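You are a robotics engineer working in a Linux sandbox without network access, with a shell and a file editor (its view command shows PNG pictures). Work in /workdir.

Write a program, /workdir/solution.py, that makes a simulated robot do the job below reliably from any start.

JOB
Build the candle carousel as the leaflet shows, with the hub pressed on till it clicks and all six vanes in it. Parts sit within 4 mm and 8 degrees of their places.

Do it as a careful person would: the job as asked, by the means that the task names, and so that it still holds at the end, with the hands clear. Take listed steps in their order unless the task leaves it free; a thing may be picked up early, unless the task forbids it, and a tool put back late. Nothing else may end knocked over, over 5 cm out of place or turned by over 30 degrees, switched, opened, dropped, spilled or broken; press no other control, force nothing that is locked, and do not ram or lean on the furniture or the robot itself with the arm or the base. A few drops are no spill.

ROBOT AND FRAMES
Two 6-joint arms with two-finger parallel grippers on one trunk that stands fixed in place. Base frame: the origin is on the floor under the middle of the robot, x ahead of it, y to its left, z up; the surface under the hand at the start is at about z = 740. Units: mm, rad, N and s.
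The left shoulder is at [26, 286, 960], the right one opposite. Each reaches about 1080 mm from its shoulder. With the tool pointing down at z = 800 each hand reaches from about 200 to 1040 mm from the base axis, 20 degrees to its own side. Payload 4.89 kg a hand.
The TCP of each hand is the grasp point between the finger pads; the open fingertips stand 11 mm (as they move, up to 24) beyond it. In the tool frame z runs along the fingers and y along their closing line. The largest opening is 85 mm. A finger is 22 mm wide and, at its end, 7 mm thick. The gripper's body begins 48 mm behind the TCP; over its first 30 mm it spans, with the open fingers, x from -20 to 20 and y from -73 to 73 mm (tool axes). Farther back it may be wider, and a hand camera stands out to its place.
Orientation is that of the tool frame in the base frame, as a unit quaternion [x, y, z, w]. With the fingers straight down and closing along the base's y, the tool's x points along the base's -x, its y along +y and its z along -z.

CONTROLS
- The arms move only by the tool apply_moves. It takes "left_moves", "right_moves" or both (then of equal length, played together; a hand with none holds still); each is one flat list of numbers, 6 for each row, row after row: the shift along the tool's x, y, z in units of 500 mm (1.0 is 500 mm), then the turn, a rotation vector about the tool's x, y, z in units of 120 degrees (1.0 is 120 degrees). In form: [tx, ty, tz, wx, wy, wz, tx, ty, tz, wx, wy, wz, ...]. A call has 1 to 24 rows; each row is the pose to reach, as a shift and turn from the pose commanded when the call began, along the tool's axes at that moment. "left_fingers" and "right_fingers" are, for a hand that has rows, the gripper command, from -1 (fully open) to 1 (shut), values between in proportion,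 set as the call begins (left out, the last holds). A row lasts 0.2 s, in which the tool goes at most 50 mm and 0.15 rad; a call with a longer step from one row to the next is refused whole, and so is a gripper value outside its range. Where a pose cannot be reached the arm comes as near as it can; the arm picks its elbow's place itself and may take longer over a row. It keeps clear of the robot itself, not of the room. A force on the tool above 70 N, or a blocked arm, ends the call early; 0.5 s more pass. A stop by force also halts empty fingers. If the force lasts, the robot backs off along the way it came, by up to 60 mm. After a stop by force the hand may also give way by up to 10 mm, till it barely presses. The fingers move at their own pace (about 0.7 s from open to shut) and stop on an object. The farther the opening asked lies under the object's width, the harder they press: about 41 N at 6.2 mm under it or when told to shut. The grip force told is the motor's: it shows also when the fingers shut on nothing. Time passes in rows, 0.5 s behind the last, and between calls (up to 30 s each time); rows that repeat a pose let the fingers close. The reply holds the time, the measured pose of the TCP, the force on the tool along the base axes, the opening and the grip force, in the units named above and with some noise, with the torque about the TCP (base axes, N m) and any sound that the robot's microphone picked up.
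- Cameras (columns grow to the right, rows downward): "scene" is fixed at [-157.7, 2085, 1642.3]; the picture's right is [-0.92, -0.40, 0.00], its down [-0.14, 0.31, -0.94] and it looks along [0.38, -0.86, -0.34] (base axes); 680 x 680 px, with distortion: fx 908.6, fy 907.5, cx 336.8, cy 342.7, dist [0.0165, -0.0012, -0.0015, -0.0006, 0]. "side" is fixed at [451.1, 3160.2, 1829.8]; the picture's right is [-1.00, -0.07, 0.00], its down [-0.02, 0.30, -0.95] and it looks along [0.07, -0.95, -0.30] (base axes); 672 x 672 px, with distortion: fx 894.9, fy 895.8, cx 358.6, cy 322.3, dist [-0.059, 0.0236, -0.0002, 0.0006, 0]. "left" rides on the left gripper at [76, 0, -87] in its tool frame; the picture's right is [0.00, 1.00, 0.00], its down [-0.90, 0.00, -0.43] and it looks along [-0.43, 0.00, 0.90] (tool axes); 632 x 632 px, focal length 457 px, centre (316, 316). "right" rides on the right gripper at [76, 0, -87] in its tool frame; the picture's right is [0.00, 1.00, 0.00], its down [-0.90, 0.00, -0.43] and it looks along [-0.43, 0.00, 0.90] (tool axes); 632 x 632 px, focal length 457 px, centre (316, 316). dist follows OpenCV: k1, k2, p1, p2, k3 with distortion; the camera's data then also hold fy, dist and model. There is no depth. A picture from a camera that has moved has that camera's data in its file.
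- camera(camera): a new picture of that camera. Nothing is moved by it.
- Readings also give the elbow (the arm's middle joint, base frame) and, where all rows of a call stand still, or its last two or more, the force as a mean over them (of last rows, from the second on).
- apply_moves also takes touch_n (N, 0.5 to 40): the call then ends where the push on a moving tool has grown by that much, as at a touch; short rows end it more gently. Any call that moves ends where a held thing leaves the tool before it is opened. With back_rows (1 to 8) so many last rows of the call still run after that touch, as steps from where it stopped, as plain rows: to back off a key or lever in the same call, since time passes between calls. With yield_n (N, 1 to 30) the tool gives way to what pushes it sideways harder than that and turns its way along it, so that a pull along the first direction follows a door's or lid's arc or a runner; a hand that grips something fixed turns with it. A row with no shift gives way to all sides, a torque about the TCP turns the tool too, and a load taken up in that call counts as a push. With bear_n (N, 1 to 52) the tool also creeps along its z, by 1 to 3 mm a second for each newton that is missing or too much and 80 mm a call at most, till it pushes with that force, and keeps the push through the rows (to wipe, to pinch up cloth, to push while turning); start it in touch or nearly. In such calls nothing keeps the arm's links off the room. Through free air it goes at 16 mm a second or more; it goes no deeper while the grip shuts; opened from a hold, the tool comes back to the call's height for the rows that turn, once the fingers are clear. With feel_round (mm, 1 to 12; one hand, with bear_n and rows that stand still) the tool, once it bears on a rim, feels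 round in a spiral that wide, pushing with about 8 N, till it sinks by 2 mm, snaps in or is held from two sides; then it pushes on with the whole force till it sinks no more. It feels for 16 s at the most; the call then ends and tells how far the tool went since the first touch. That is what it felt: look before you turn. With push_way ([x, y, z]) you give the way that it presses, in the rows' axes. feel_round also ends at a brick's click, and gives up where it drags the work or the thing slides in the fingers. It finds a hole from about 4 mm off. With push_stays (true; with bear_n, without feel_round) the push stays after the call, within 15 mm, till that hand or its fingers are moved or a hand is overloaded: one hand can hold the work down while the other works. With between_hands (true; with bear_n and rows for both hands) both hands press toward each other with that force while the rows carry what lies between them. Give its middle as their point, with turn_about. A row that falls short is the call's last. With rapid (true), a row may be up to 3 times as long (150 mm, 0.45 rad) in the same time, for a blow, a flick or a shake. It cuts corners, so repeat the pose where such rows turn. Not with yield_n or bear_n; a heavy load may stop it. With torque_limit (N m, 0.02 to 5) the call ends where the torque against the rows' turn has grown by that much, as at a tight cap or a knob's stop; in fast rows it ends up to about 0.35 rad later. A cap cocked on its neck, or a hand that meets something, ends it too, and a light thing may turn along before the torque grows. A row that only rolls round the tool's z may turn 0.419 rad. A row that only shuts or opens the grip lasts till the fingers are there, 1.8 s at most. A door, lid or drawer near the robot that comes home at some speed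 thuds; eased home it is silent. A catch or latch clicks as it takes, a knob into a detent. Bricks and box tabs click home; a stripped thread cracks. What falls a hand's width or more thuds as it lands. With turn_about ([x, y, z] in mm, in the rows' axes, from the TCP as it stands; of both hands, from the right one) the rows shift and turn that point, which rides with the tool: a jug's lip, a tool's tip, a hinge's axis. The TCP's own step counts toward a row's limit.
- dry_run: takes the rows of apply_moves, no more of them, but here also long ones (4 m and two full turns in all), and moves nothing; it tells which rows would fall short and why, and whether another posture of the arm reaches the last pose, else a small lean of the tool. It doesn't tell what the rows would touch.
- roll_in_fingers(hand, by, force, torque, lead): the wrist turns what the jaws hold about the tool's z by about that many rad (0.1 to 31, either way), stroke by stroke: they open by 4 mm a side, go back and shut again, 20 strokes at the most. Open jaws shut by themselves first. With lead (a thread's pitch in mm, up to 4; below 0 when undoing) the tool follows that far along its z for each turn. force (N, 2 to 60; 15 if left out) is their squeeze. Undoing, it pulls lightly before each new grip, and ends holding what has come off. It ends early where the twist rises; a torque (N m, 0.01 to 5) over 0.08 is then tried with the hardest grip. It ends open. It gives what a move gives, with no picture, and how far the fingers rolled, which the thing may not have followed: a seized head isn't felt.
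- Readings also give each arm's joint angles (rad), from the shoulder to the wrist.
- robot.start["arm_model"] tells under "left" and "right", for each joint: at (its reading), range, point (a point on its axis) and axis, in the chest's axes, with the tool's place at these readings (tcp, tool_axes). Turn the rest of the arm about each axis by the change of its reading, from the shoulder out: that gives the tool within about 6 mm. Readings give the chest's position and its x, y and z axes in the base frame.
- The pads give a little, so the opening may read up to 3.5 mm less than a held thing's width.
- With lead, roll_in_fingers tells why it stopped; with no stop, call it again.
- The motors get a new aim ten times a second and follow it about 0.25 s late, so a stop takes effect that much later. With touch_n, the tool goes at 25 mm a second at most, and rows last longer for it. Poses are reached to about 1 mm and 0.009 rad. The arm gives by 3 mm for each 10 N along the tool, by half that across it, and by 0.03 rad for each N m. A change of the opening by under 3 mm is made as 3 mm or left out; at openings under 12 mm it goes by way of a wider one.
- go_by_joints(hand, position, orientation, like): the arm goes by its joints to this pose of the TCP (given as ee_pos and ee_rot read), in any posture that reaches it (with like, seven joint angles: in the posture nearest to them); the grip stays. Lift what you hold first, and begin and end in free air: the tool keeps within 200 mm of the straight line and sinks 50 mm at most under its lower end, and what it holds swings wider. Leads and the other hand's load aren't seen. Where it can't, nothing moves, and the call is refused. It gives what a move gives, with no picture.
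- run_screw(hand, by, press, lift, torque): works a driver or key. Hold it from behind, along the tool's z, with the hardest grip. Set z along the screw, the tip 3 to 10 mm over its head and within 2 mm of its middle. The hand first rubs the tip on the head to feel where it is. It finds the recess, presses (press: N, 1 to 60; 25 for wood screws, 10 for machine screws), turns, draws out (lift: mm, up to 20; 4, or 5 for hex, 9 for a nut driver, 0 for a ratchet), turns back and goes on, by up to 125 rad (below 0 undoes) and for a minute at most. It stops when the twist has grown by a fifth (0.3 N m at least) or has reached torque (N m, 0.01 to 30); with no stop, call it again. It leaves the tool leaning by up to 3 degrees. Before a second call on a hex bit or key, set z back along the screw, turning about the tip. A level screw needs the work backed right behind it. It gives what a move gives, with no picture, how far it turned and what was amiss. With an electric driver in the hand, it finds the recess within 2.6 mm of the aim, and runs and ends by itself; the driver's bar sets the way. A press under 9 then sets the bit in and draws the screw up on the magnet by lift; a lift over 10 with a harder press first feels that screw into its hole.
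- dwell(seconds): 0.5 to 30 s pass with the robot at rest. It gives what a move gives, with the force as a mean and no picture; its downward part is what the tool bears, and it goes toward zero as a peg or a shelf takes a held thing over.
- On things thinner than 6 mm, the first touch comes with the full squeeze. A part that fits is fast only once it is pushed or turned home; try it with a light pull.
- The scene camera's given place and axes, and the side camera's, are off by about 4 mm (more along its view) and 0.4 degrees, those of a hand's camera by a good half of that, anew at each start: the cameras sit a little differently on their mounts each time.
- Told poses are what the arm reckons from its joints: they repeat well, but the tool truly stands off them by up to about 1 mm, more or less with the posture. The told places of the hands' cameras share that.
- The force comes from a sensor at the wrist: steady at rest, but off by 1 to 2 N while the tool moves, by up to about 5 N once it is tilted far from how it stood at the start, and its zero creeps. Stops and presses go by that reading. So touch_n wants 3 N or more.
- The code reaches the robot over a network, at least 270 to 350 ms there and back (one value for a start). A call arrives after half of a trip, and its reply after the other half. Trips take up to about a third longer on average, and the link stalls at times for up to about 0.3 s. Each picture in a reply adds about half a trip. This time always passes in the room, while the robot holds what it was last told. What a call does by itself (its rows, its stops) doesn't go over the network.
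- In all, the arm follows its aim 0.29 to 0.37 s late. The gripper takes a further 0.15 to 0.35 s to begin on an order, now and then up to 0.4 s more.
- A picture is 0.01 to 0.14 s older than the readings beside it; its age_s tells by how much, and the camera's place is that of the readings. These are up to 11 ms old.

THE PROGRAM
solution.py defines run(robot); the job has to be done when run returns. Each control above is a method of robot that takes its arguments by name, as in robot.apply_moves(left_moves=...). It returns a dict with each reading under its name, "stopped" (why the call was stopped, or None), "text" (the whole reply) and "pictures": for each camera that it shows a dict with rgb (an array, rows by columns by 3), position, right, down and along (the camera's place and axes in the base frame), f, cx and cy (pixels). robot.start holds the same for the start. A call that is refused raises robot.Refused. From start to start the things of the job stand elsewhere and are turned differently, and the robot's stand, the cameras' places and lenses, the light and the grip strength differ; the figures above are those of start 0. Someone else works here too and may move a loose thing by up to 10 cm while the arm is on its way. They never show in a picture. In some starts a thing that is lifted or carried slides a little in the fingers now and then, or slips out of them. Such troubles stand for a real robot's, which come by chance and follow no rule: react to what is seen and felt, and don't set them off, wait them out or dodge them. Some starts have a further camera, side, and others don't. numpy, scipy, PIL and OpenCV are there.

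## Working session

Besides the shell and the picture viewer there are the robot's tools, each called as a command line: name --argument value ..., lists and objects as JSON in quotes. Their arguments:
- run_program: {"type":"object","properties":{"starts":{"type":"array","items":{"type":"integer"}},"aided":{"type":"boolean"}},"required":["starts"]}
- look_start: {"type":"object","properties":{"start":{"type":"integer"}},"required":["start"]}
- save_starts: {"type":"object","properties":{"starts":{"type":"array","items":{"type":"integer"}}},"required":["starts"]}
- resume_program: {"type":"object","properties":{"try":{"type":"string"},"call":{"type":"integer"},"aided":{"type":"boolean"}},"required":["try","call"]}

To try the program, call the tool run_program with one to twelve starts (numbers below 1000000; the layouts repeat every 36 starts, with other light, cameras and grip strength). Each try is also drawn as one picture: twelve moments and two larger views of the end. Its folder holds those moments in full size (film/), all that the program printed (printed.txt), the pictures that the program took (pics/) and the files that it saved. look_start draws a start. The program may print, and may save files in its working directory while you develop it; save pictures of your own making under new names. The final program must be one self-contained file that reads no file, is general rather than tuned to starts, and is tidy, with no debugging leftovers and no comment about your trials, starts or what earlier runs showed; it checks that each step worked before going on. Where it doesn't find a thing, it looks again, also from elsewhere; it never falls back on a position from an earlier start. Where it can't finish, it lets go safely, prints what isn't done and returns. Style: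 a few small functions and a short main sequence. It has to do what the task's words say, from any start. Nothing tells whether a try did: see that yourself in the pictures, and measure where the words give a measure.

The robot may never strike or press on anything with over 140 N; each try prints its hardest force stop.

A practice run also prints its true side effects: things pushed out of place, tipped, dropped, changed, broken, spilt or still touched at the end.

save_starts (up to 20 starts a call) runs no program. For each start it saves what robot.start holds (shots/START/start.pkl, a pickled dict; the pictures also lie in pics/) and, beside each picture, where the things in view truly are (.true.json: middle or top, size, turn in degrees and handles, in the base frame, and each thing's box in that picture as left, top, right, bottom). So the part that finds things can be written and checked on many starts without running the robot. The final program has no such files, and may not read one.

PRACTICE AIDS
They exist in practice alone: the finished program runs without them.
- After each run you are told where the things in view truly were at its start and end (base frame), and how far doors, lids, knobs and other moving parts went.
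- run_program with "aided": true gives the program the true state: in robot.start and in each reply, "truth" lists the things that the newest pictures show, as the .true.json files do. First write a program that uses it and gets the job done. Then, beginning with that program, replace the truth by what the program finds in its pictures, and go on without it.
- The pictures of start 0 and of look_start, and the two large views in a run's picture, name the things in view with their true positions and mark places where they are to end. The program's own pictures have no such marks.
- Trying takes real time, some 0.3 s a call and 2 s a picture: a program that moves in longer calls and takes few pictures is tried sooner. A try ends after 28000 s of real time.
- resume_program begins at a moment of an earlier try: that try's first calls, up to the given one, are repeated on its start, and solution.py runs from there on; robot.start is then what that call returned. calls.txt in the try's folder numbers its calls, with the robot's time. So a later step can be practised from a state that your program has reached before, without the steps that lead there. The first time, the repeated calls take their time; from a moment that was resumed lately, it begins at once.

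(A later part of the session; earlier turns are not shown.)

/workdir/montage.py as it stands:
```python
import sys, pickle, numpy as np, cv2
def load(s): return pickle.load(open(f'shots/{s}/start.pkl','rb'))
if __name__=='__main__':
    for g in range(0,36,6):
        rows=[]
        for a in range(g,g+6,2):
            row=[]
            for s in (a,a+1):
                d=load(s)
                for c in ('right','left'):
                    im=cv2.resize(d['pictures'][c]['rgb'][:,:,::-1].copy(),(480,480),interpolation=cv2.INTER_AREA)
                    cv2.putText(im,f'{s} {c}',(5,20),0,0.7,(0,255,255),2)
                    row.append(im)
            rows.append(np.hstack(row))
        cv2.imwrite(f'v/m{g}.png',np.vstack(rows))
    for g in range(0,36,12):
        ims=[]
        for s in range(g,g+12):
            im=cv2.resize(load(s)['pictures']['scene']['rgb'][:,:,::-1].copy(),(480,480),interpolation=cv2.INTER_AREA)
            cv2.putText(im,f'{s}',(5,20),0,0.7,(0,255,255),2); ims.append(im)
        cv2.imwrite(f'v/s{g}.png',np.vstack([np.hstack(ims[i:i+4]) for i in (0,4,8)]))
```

View /workdir/v/leaf.png

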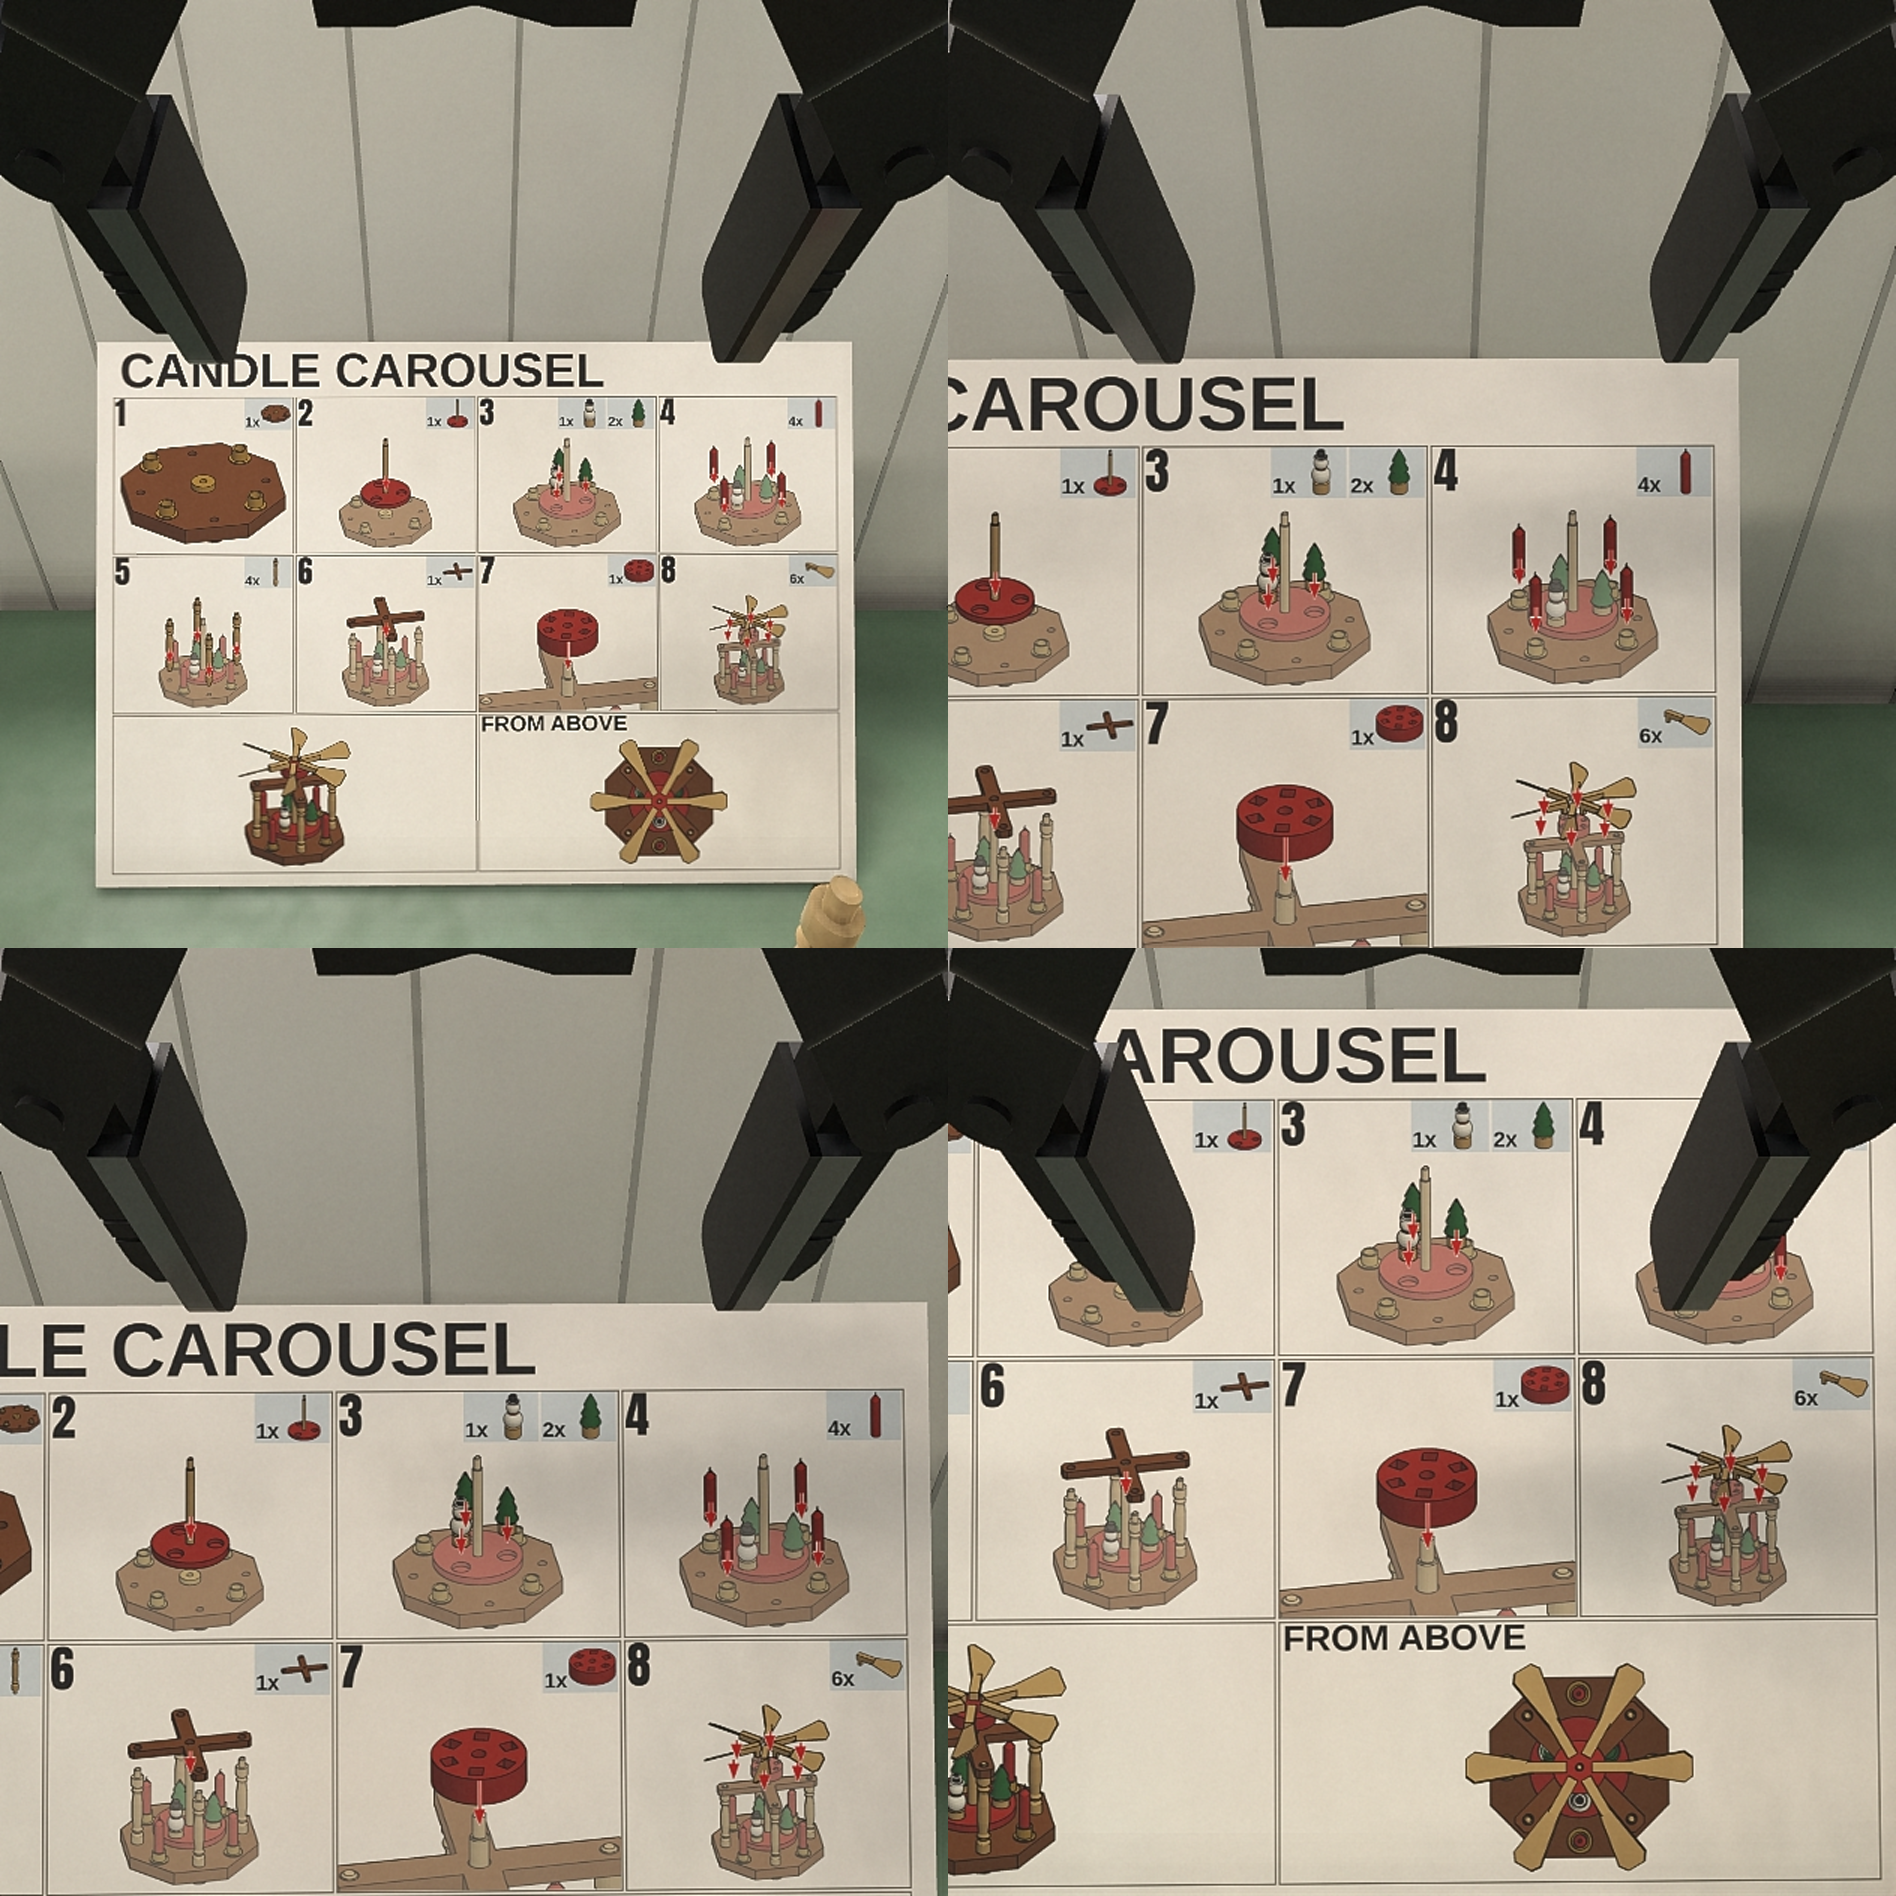

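View /workdir/v/m6.png

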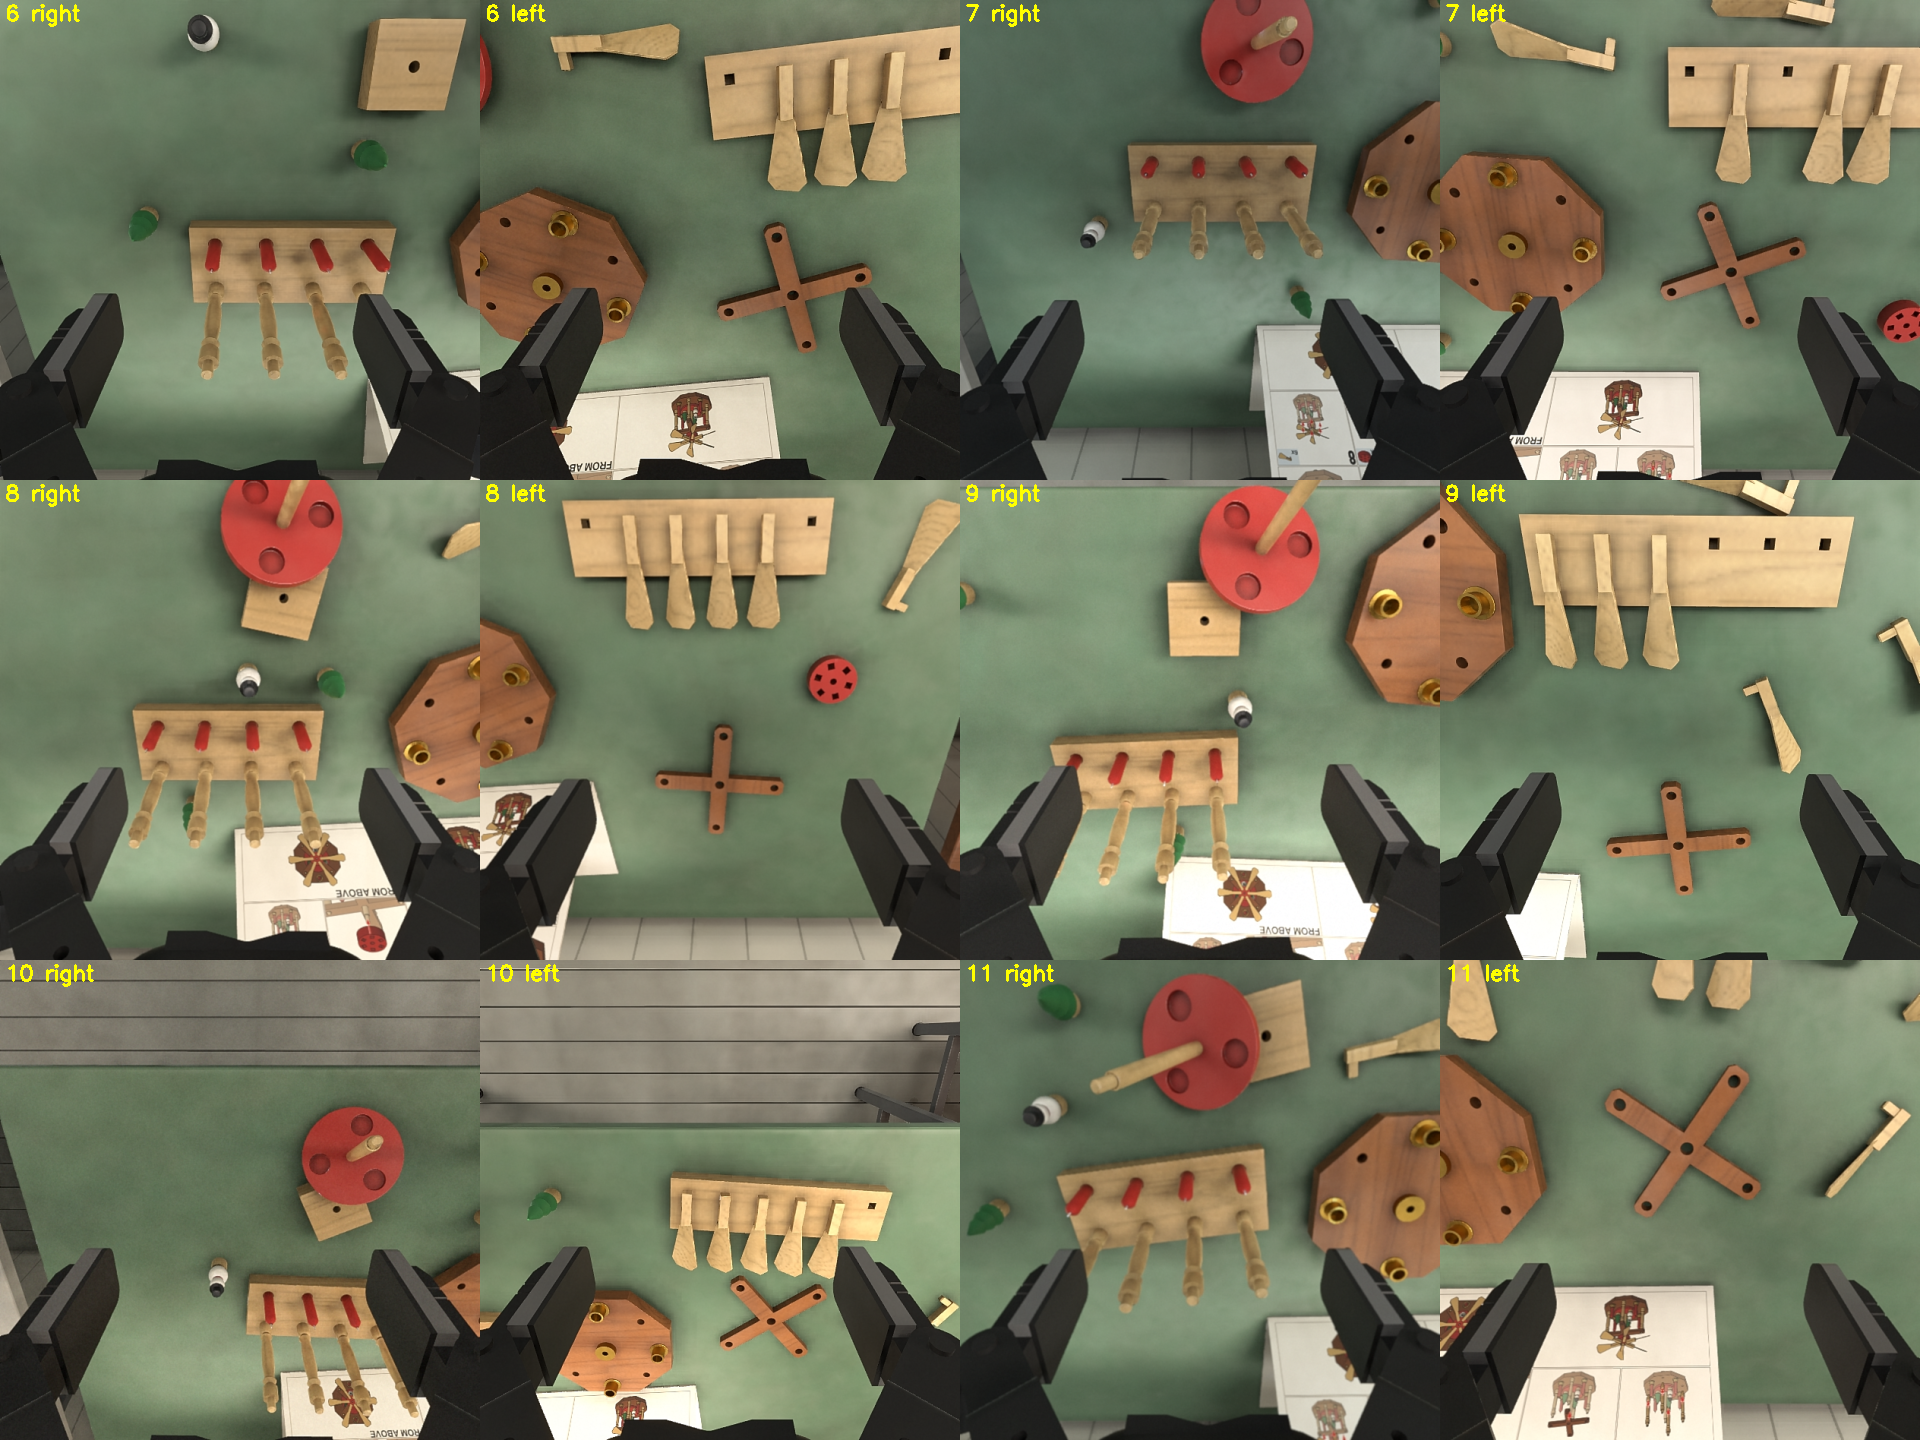

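View /workdir/v/m24.png

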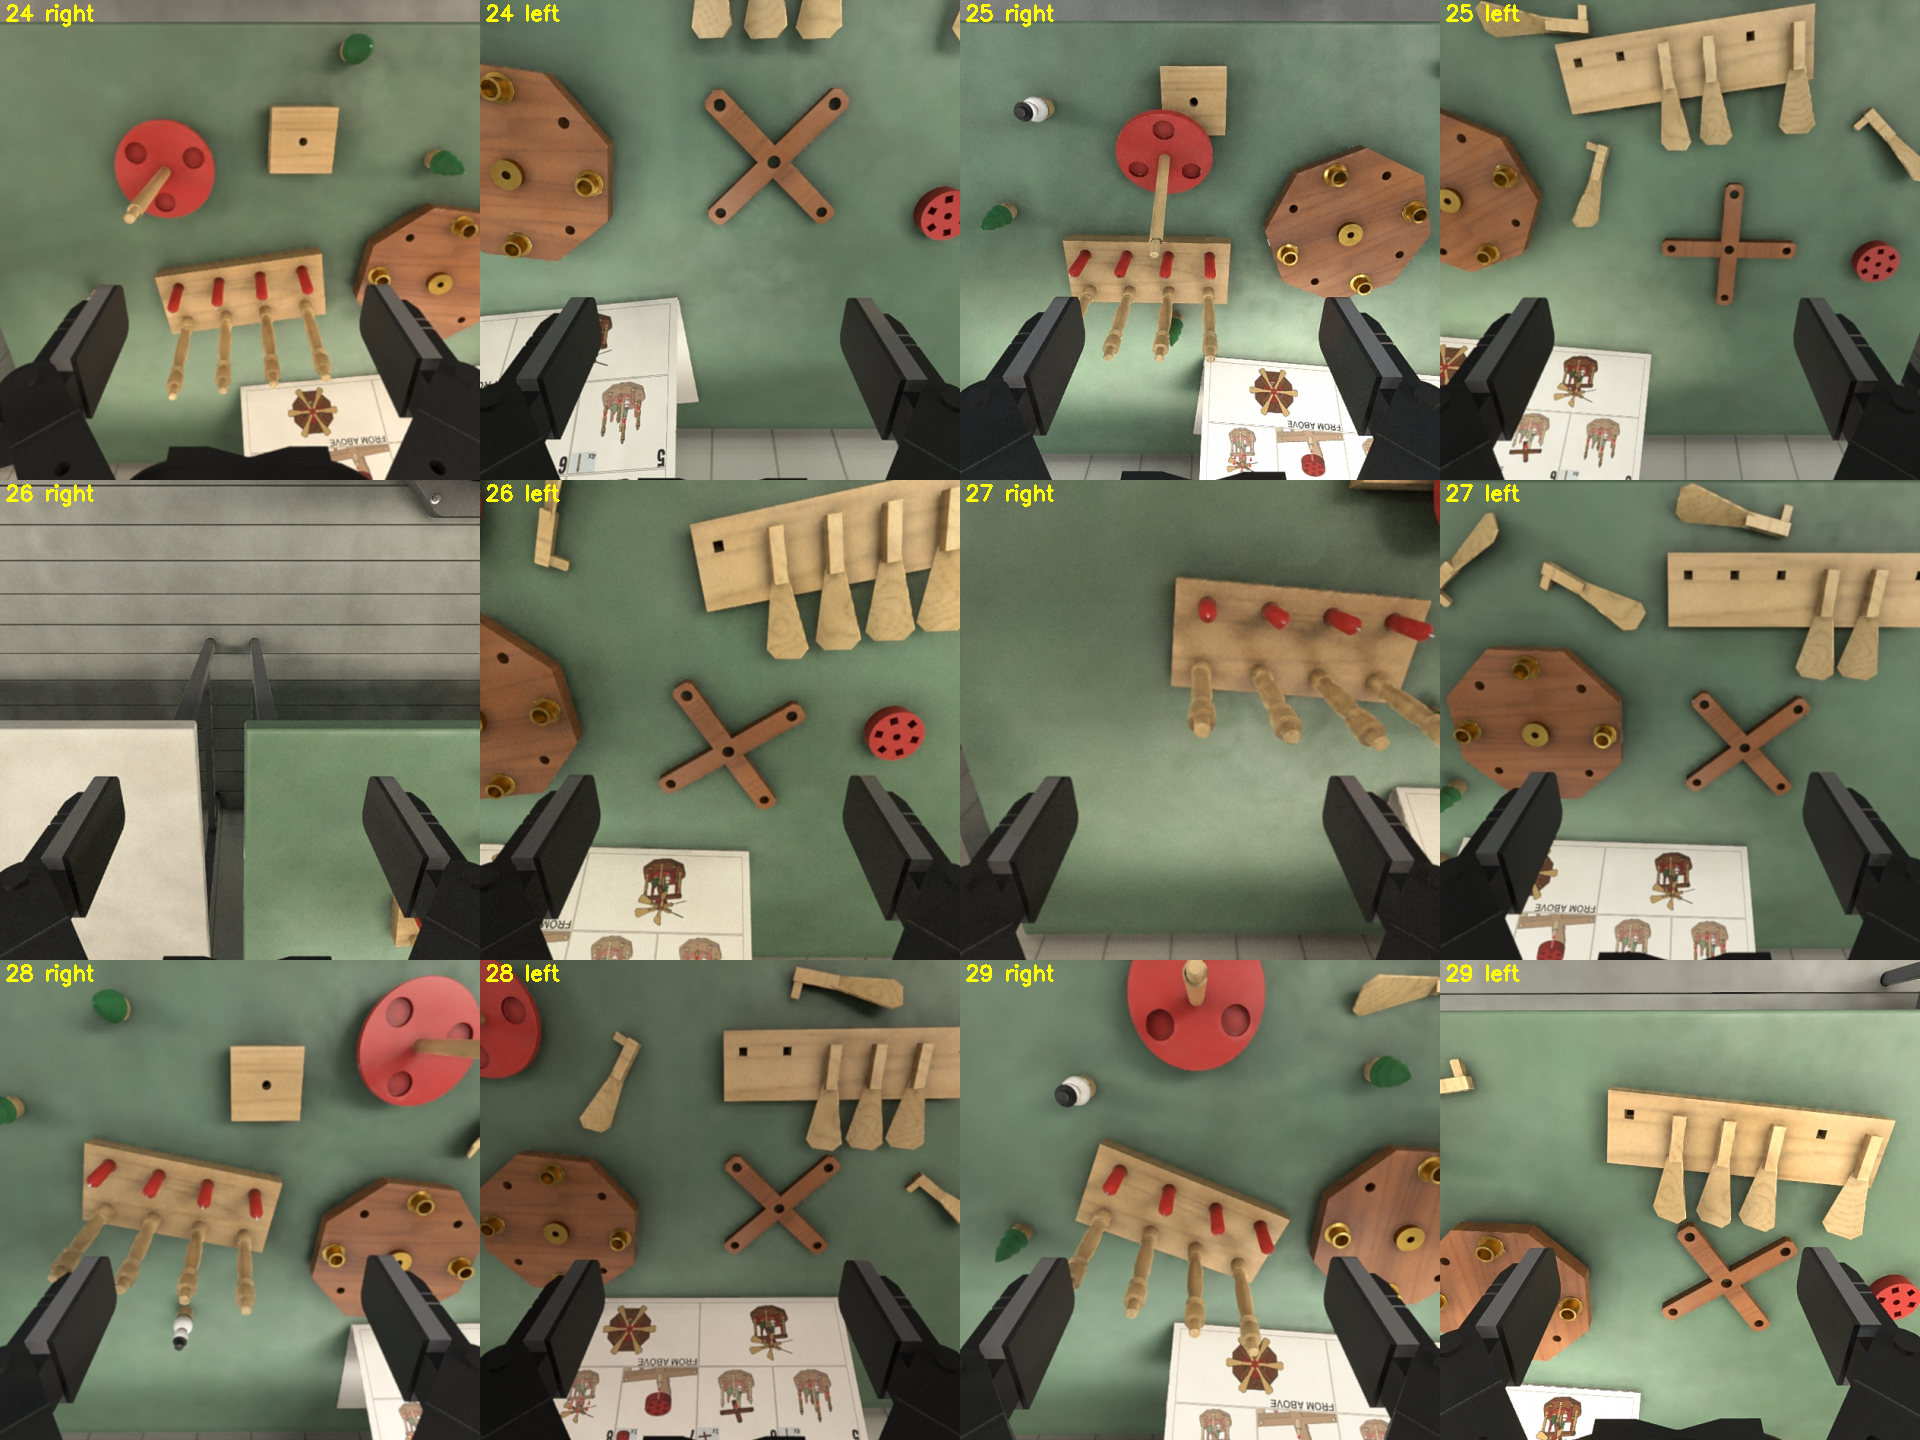

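```bash
cd /workdir
cat > explib.py <<'E'
import numpy as np, pickle, os
from scipy.spatial.transform import Rotation as Rot
DOWN=np.diag([-1.,1,-1])
def rz(a): return Rot.from_euler('z',a,degrees=True).as_matrix()
def ry(a): return Rot.from_euler('y',a,degrees=True).as_matrix()
def rx(a): return Rot.from_euler('x',a,degrees=True).as_matrix()
def pose(p=(0,0,0),R=np.eye(3)):
    T=np.eye(4);T[:3,:3]=R;T[:3,3]=p;return T
inv=np.linalg.inv
def unit(v): v=np.asarray(v,float); return v/np.linalg.norm(v)
MIR=np.diag([1.,-1,1,1]); B=np.array([60.,-420,960]); Z=np.array([0,0,1.])
LO=np.array([-2.9,-1.6,0.15,-1.1,0.2,-3.0]);HI=np.array([2.9,1.9,2.8,4.7,2.9,3.0])
def ik(side,T):
    if side=='left': T=MIR@T@MIR
    z=T[:3,2];C=T[:3,3]-242*z-B;rho=np.hypot(*C[:2])
    if rho<140: return None
    q0=np.arctan2(C[1],C[0])-np.arcsin(134/rho)
    u=np.array([np.cos(q0),np.sin(q0),0]);n=np.cross(Z,u)
    q5=np.arccos(z@n);a=np.arctan2(-z@u,-z[2]);w=np.cos(a)*u-np.sin(a)*Z
    W=C-100*w;r,h=W@u,W[2];c=(r*r+h*h-425**2-392**2)/(2*425*392)
    if abs(c)>1: return None
    q3=np.arccos(c);q1=np.arctan2(r,h)-np.arctan2(392*np.sin(q3),425+392*c)
    q6=np.arctan2(T[:3,1]@w,-T[:3,0]@w)
    q=np.array([q0,q1,q3,q1+q3-a,q5,q6])
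    return q if (q>LO).all() and (q<HI).all() else None
def fk(side,q):
    u=np.array([np.cos(q[0]),np.sin(q[0]),0]);n=np.cross(Z,u);a=q[1]+q[2]-q[3]
    w=np.cos(a)*u-np.sin(a)*Z;za=np.sin(a)*u+np.cos(a)*Z
    z=-za*np.sin(q[4])+n*np.cos(q[4])
    W=B+425*(np.sin(q[1])*u+np.cos(q[1])*Z)+392*(np.sin(q[1]+q[2])*u+np.cos(q[1]+q[2])*Z)
    x=-w*np.cos(q[5])+np.cross(z,-w)*np.sin(q[5])
    T=pose(W+134*n+100*w+242*z,np.c_[x,np.cross(z,x),z])
    return MIR@T@MIR if side=='left' else T
def tool(p,yaw=0,tilt=0):
    "tilt>0: tool points away from the camera side (camera low)"
    return pose(p,rz(yaw)@ry(-tilt)@DOWN)
def campose(pic): return pose(pic['position'],np.c_[pic['right'],pic['down'],pic['along']])
class Arm:
    def __init__(s,robot,name):
        s.r=robot;s.n=name;s.sync(robot.start)
        s.mount=inv(s.T)@campose(robot.start['pictures'][name]) if robot.start.get('pictures',{}).get(name) else None
    def sync(s,rep):
        s.rep=rep;s.T=pose(rep[s.n+'_ee_pos'],Rot.from_quat(rep[s.n+'_ee_rot']).as_matrix())
        s.gap=rep[s.n+'_finger_gap'];s.F=np.array(rep[s.n+'_force'])
    def run(s,poses,gap=None,**kw):
        poses=list(poses)
        while poses:
            part,poses=poses[:20],poses[20:];rows=[]
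            for P in part:
                D=inv(s.T)@P;rows+=list(D[:3,3]/500)+list(Rot.from_matrix(D[:3,:3]).as_rotvec()/np.radians(120))
            a={s.n+'_moves':[float(x) for x in rows]}
            if gap is not None: a[s.n+'_fingers']=float(np.clip(1-2*gap/85,-1,1))
            s.sync(s.r.apply_moves(**a,**kw))
            if 'out of reach' in s.rep['text']: print('OUT OF REACH',s.rep['text'])
            if s.rep['stopped']: print('stopped:',s.rep['stopped']); break
        return s.rep
    def line(s,T,step=40,hold=1,**kw):
        D=inv(s.T)@T;w=Rot.from_matrix(D[:3,:3]).as_rotvec()
        n=max(1,int(np.ceil(max(np.linalg.norm(D[:3,3])/step,np.linalg.norm(w)/0.13))))
        return s.run([s.T@pose(D[:3,3]*i/n,Rot.from_rotvec(w*i/n).as_matrix()) for i in range(1,n+1)]+[T]*hold,**kw)
    def shift(s,d,**kw): return s.line(pose(d)@s.T,**kw)
    def jgo(s,T,**kw):
        q0=ik(s.n,s.T);q1=ik(s.n,T)
        if q1 is None: print('NO IK',s.n,T[:3,3]); return None
        n=1
        while True:
            P=[fk(s.n,q0+(q1-q0)*i/n) for i in range(n+1)]
            if all(np.linalg.norm(a[:3,3]-b[:3,3])<44 and Rot.from_matrix(a[:3,:3].T@b[:3,:3]).magnitude()<0.13 for a,b in zip(P,P[1:])): break
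            n+=1
        return s.run(P[1:]+[T],**kw)
    def grip(s,gap): return s.run([s.T]*2,gap=gap)
    def view(s,target,dist,az,pitch,v=-0.2,roll=0):
        "tool pose from which the camera sees target; pitch: angle of the ray from straight down, az: its heading"
        d=rz(az)@ry(-pitch)@[0,0,-1.];right=rz(az)@[0,1.,0]
        R=np.c_[right,np.cross(d,right),d]@rz(roll)@rx(np.degrees(np.arctan(v)))
        return pose(np.array(target)-dist*d,R)@inv(s.mount)
    def shot(s,tag,cam=None):
        rep=s.r.camera(camera=cam or s.n); s.sync(rep)
        pickle.dump(rep,open(f'{tag}.pkl','wb'))
        return rep
def truth(robot,name): return [t for t in robot.start['truth'] if name in t['name']]
E
python3 - <<'E'
from explib import *
from montage import load
for s in (0,3,26):
  d=load(s)
  for n in ('left','right'):
    T=pose(d[n+'_ee_pos'],Rot.from_quat(d[n+'_ee_rot']).as_matrix());q=ik(n,T)
    print(q.round(3),d[n+'_joint angles'],np.abs(fk(n,q)-T).max())
for s in range(36):
  d=load(s);o=[]
  for n in ('left','right'):
    T=pose(d[n+'_ee_pos'],Rot.from_quat(d[n+'_ee_rot']).as_matrix());p=d['pictures'][n];M=inv(T)@campose(p)
    o+=[M[:3,3].round(1),M[:3,2].round(3),p['f'],p['cx'],p['rgb'].shape[:2],p.get('dist')]
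  print(s,*o)
E
```

```text
[0.247 0.112 1.723 1.835 1.571 0.247] [0.248, 0.112, 0.0, 1.723, 1.836, 1.571, 0.248] 2.842170943040401e-14
[0.028 0.357 1.535 1.892 1.571 0.026] [0.028, 0.358, 0.0, 1.536, 1.892, 1.571, 0.026] 1.1368683772161603e-13
[-0.013  0.369  1.467  1.836  1.569 -0.013] [-0.012, 0.368, 0.0, 1.466, 1.836, 1.569, -0.014] 2.2737367544323206e-13
[0.153 0.243 1.694 1.938 1.571 0.153] [0.154, 0.244, 0.0, 1.693, 1.937, 1.571, 0.154] 3.410605131648481e-13
[0.032 0.393 1.462 1.855 1.571 0.032] [0.031, 0.393, 0.0, 1.461, 1.854, 1.571, 0.031] 1.1102230246251565e-16
[-0.888 -0.278  2.135  1.857  1.571 -0.888] [-0.888, -0.278, 0.0, 2.135, 1.857, 1.571, -0.888] 1.1368683772161603e-13
0 [ 75.6   0.9 -87.7] [-0.43  -0.001  0.903] 457.4 316.0 (632, 632) None [ 75.8   0.6 -87.1] [-0.43  -0.001  0.903] 457.4 316.0 (632, 632) None
1 [ 75.8   0.9 -87.4] [-0.431  0.001  0.902] 457.4 316.0 (632, 632) None [ 76.5   0.  -86.9] [-0.431  0.001  0.902] 457.4 316.0 (632, 632) None
2 [ 75.7   1.  -87.4] [-0.43  -0.001  0.903] 457.4 316.0 (632, 632) None [ 76.1   0.5 -87.3] [-0.429  0.     0.903] 457.4 316.0 (632, 632) None
3 [ 75.8   0.9 -87.8] [-0.43   0.001  0.903] 457.4 316.0 (632, 632) None [ 75.9   0.5 -87.3] [-0.43   0.     0.903] 457.4 316.0 (632, 632) None
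4 [ 75.8   0.6 -87.4] [-0.429 -0.     0.903] 457.4 316.0 (632, 632) None [ 76.5   0.4 -87.5] [-0.429 -0.001  0.903] 457.4 316.0 (632, 632) None
5 [ 75.7   0.7 -87.6] [-0.431 -0.002  0.902] 457.4 316.0 (632, 632) None [ 76.3   0.2 -86.9] [-0.431 -0.001  0.902] 457.4 316.0 (632, 632) None
6 [ 75.    0.1 -87.7] [-0.431  0.001  0.903] 457.4 316.0 (632, 632) None [ 75.4   0.7 -87.3] [-0.431  0.001  0.902] 457.4 316.0 (632, 632) None
7 [ 75.4   0.6 -87.5] [-0.431 -0.002  0.902] 457.4 316.0 (632, 632) None [ 76.1   0.4 -87.4] [-0.431 -0.     0.902] 457.4 316.0 (632, 632) None
8 [ 75.6   0.5 -87.3] [-0.431 -0.001  0.902] 457.4 316.0 (632, 632) None [ 75.7   0.6 -87.2] [-0.431 -0.002  0.902] 457.4 316.0 (632, 632) None
9 [ 75.2   0.5 -87.5] [-0.43  -0.002  0.903] 457.4 316.0 (632, 632) None [ 76.1   0.5 -87.4] [-0.43  -0.001  0.903] 457.4 316.0 (632, 632) None
10 [ 76.2  -0.4 -87.5] [-0.43   0.     0.903] 457.4 316.0 (632, 632) None [ 75.8  -0.3 -87.1] [-0.431 -0.001  0.902] 457.4 316.0 (632, 632) None
11 [ 75.6   0.8 -87.7] [-0.431  0.     0.903] 457.4 316.0 (632, 632) None [ 76.3   0.7 -87.5] [-0.431  0.     0.902] 457.4 316.0 (632, 632) None
12 [ 75.4   0.5 -87.3] [-0.431  0.     0.902] 457.4 316.0 (632, 632) None [ 75.8   0.2 -87.2] [-0.431  0.002  0.902] 457.4 316.0 (632, 632) None
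13 [ 75.7  -0.6 -87.6] [-0.43  -0.001  0.903] 457.4 316.0 (632, 632) None [ 75.2   0.2 -87.1] [-0.43  -0.001  0.903] 457.4 316.0 (632, 632) None
14 [ 75.1   0.7 -87.8] [-0.43  -0.001  0.903] 457.4 316.0 (632, 632) None [ 76.    0.7 -87.4] [-0.429 -0.     0.903] 457.4 316.0 (632, 632) None
15 [ 76.2  -0.2 -87.6] [-0.431 -0.001  0.902] 457.4 316.0 (632, 632) None [ 76.   -0.5 -87.1] [-0.432 -0.     0.902] 457.4 316.0 (632, 632) None
16 [ 76.4   0.3 -87.5] [-0.43   0.     0.903] 457.4 316.0 (632, 632) None [ 76.1  -0.3 -87.3] [-0.429  0.001  0.903] 457.4 316.0 (632, 632) None
17 [ 76.5   0.6 -87.7] [-0.429  0.     0.903] 457.4 316.0 (632, 632) None [ 76.4  -0.2 -87.2] [-0.429  0.001  0.903] 457.4 316.0 (632, 632) None
18 [ 76.   -0.5 -87.8] [-0.431 -0.001  0.902] 457.4 316.0 (632, 632) None [ 75.4  -0.4 -87.3] [-0.431 -0.     0.902] 457.4 316.0 (632, 632) None
19 [ 75.7  -0.8 -87.6] [-0.431 -0.001  0.902] 457.4 316.0 (632, 632) None [ 75.3  -0.3 -87.2] [-0.43  -0.001  0.903] 457.4 316.0 (632, 632) None
20 [ 76.3  -1.  -87.8] [-0.431 -0.     0.903] 457.4 316.0 (632, 632) None [ 75.4  -0.6 -87.1] [-0.431  0.     0.902] 457.4 316.0 (632, 632) None
21 [ 75.7   0.5 -87.2] [-0.431 -0.     0.902] 457.4 316.0 (632, 632) None [ 75.8   0.3 -87.3] [-0.431  0.     0.902] 457.4 316.0 (632, 632) None
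22 [ 74.9   0.4 -87.6] [-0.431  0.002  0.902] 457.4 316.0 (632, 632) None [ 75.5   0.5 -87.5] [-0.431  0.003  0.902] 457.4 316.0 (632, 632) None
23 [ 75.1  -0.8 -88. ] [-0.43  -0.     0.903] 457.4 316.0 (632, 632) None [ 75.1  -0.1 -87.2] [-0.432 -0.001  0.902] 457.4 316.0 (632, 632) None
24 [ 75.9  -0.6 -87.5] [-0.431  0.002  0.902] 457.4 316.0 (632, 632) None [ 75.2  -0.4 -87.4] [-0.431  0.003  0.903] 457.4 316.0 (632, 632) None
25 [ 75.4  -0.5 -87.7] [-0.43   0.     0.903] 457.4 316.0 (632, 632) None [ 75.3   0.1 -87. ] [-0.43  -0.     0.903] 457.4 316.0 (632, 632) None
26 [ 75.    0.4 -87.6] [-0.429 -0.     0.903] 457.4 316.0 (632, 632) None [ 75.6   0.4 -87.3] [-0.429 -0.     0.903] 457.4 316.0 (632, 632) None
27 [ 75.7  -1.2 -87.8] [-0.43   0.     0.903] 457.4 316.0 (632, 632) None [ 75.1  -0.5 -87. ] [-0.43   0.001  0.903] 457.4 316.0 (632, 632) None
28 [ 74.8   0.2 -87.9] [-0.431  0.     0.903] 457.4 316.0 (632, 632) None [ 75.4   0.8 -87.2] [-0.431 -0.002  0.902] 457.4 316.0 (632, 632) None
29 [ 75.2   0.8 -87.7] [-0.429  0.     0.903] 457.4 316.0 (632, 632) None [ 75.8   0.5 -87.1] [-0.429  0.     0.903] 457.4 316.0 (632, 632) None
30 [ 74.9   0.4 -87.8] [-0.432 -0.     0.902] 457.4 316.0 (632, 632) None [ 75.1   0.8 -87.4] [-0.432  0.     0.902] 457.4 316.0 (632, 632) None
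31 [ 74.9  -0.6 -87.6] [-0.429 -0.     0.903] 457.4 316.0 (632, 632) None [ 75.4   0.2 -87.2] [-0.431  0.     0.903] 457.4 316.0 (632, 632) None
32 [ 75.4   0.9 -87.6] [-0.43  -0.     0.903] 457.4 316.0 (632, 632) None [ 76.1   0.5 -87.2] [-0.43   0.     0.903] 457.4 316.0 (632, 632) None
33 [ 76.1  -0.8 -87.4] [-0.432  0.     0.902] 457.4 316.0 (632, 632) None [ 75.8  -0.8 -87.2] [-0.431  0.001  0.903] 457.4 316.0 (632, 632) None
34 [ 75.7  -0.7 -87.4] [-0.431 -0.     0.902] 457.4 316.0 (632, 632) None [ 75.6  -0.4 -87.2] [-0.432  0.002  0.902] 457.4 316.0 (632, 632) None
35 [ 76.5  -0.2 -87.6] [-0.43   0.001  0.903] 457.4 316.0 (632, 632) None [ 76.1  -0.5 -87.2] [-0.43   0.002  0.903] 457.4 316.0 (632, 632) None
```

```bash
cd /workdir; cat > solution.py <<'E'
import sys; sys.path.insert(0,'/workdir')
from explib import *
def run(robot):
    R=Arm(robot,'right');L=Arm(robot,'left')
    b=np.array(truth(robot,'base')[0]['centre']);b[2]=775
    def views(A,tag,t,lst):
        for i,(d,az,p) in enumerate(lst):
            T=A.view(t,d,az,p)
            if A.jgo(T): A.shot(f'{tag}{i}'); print(tag,i,T[:3,3].round(0),(A.T[:3,3]-T[:3,3]).round(2))
    L.jgo(tool([500,450,1100]))
    R.jgo(tool([650,-150,1100]))
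    views(R,'baseR',b,[(300,0,0),(260,0,25),(260,60,25),(260,120,20),(260,-60,15),(260,-110,0),(240,30,50)])
    R.jgo(tool([650,-150,1100]));R.jgo(tool([500,-450,1100]));L.sync(R.rep)
    views(L,'baseL',b,[(300,0,0),(260,0,25),(260,-60,25),(260,-120,20),(260,60,15),(260,110,0),(240,-30,50),(240,-30,70)])
    L.jgo(tool([600,250,1050]))
    views(L,'yoke',[776,308,750],[(230,0,0),(200,0,40),(200,-70,40)])
    L.jgo(tool([600,350,1050]))
    views(L,'vrack',[590,280,760],[(300,0,0),(200,0,40),(200,-70,40),(200,70,40)])
    L.jgo(tool([600,450,1050]))
    views(L,'hub',[780,500,750],[(350,0,0),(200,0,0),(200,0,50),(200,-60,50)])
    L.jgo(tool([600,450,1050]))
    views(L,'vane',[527,515,750],[(180,0,0),(180,0,50),(180,-80,50),(180,80,50)])
    L.jgo(tool([500,450,1100]));R.sync(L.rep)
    views(R,'rack',[836,-250,800],[(300,-27,0),(260,-27,50),(240,-27,70),(260,50,50)])
    R.jgo(tool([600,-400,1050]))
    views(R,'tree',[737,-420,772],[(170,0,50),(170,0,72)])
    R.jgo(tool([700,-420,1000]))
    views(R,'snow',[882,-416,772],[(170,-10,45),(170,20,60)])
    R.jgo(tool([600,-400,1100]))
    views(R,'turn',[570,-210,800],[(320,0,0),(280,70,40),(280,0,50),(280,80,72)])
    R.jgo(tool([500,-400,1100]));L.sync(R.rep)
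    # the right hand seen by the left one
    R.jgo(pose([600,0,1050],rz(0)@DOWN))
    L.sync(R.rep)
    for g in (85,60,40,20,0):
        R.grip(g);R.grip(g);L.shot(f'self{g}','right');print(g,R.gap)
    R.jgo(pose([600,0,1050],rz(90)@DOWN))
    L.sync(R.rep)
    L.jgo(L.view([600,0,1120],300,-90,80))
    for g in (85,60,40,20,0):
        R.sync(L.rep);R.grip(g);R.grip(g);L.shot(f'hand{g}');print(g,R.gap)
    R.sync(L.rep);R.jgo(pose([600,0,1050],rz(0)@DOWN))
    for g in (0,85):
        R.grip(g);R.grip(g);L.shot(f'handside{g}');print(g,R.gap)
E
```

```text
(no output)
```

run_program --starts '[0]' --aided true

```text
start 0: the program crashed; ended at 8 s after 4 calls; force stops 0; side effects: none; picture: runs/004_start0/film.png
truly, at the start (base frame, mm): carousel base middle [753.0, 7.0, 762.0], turned -106.0 degrees; carousel turntable middle [553.0, -218.0, 820.0], turned -154.0 degrees; wooden tree middle [582.0, -64.0, 772.0], turned -87.0 degrees; wooden tree middle [737.0, -420.0, 772.0], turned 161.0 degrees; wooden snowman middle [882.0, -416.0, 772.0], turned -96.0 degrees; turned post middle [899.0, -189.0, 819.0], turned -117.0 degrees; red candle middle [849.0, -163.0, 780.0], turned -117.0 degrees; turned post middle [873.0, -238.0, 819.0], turned -117.0 degrees; red candle middle [824.0, -212.0, 780.0], turned -117.0 degrees; turned post middle [848.0, -287.0, 819.0], turned -117.0 degrees; red candle middle [799.0, -261.0, 780.0], turned -117.0 degrees; turned post middle [823.0, -335.0, 819.0], turned -117.0 degrees; red candle middle [773.0, -310.0, 780.0], turned -117.0 degrees; cross yoke middle [776.0, 308.0, 746.0], turned -58.0 degrees; fan vane middle [527.0, 515.0, 751.0], turned -104.0 degrees; fan vane middle [618.0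, 360.0, 765.0], turned 1.0 degrees
truly, at the end (base frame, mm): carousel base middle [753.0, 7.0, 762.0], turned -106.0 degrees; carousel turntable middle [553.0, -218.0, 820.0], turned -154.0 degrees; wooden tree middle [582.0, -64.0, 772.0], turned -87.0 degrees; wooden tree middle [737.0, -420.0, 772.0], turned 161.0 degrees; wooden snowman middle [882.0, -416.0, 772.0], turned -96.0 degrees; turned post middle [899.0, -189.0, 819.0], turned -117.0 degrees; red candle middle [849.0, -163.0, 780.0], turned -117.0 degrees; turned post middle [873.0, -238.0, 819.0], turned -117.0 degrees; red candle middle [824.0, -212.0, 780.0], turned -117.0 degrees; turned post middle [848.0, -287.0, 819.0], turned -117.0 degrees; red candle middle [799.0, -261.0, 780.0], turned -117.0 degrees; turned post middle [823.0, -335.0, 819.0], turned -117.0 degrees; red candle middle [773.0, -310.0, 780.0], turned -117.0 degrees; cross yoke middle [776.0, 308.0, 746.0], turned -58.0 degrees; fan vane middle [527.0, 515.0, 751.0], turned -104.0 degrees; fan vane middle [618.0, 360.0, 765.0], turned 1.0 degrees
NO IK right [805.22739665   6.53796789 972.01449585]
Traceback (most recent call last):
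  File "solution.py", line 12, in run
    views(R,'baseR',b,[(300,0,0),(260,0,25),(260,60,25),(260,120,20),(260,-60,15),(260,-110,0),(240,30,50)])
    ~~~~~^^^^^^^^^^^^^^^^^^^^^^^^^^^^^^^^^^^^^^^^^^^^^^^^^^^^^^^^^^^^^^^^^^^^^^^^^^^^^^^^^^^^^^^^^^^^^^^^^^^
  File "solution.py", line 9, in views
    if A.jgo(T): A.shot(f'{tag}{i}'); print(tag,i,T[:3,3].round(0),(A.T[:3,3]-T[:3,3]).round(2))
                 ~~~~~~^^^^^^^^^^^^^
  File "/workdir/explib.py", line 78, in shot
    rep=s.r.camera(camera=cam or s.n); s.sync(rep)
                                       ~~~~~~^^^^^
  File "/workdir/explib.py", line 43, in sync
    s.rep=rep;s.T=pose(rep[s.n+'_ee_pos'],Rot.from_quat(rep[s.n+'_ee_rot']).as_matrix())
                       ~~~^^^^^^^^^^^^^^^
KeyError: 'right_ee_pos'
```

```bash
cd /workdir; python3 - <<'E'
s=open('explib.py').read()
s=s.replace("rep=s.r.camera(camera=cam or s.n); s.sync(rep)\n","rep=s.r.camera(camera=cam or s.n); rep['last']=s.r.last\n")
s=s.replace("        s.rep=rep;s.T","        s.r.last=rep;s.rep=rep;s.T")
open('explib.py','w').write(s)
s=open('solution.py').read()
s=s.replace("def run(robot):\n","class W:\n    def __init__(s,r): s._r=r\n    def __getattr__(s,k): return getattr(s._r,k)\ndef run(robot):\n    robot=W(robot)\n")
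open('solution.py','w').write(s)
E
```

```text
(no output)
```

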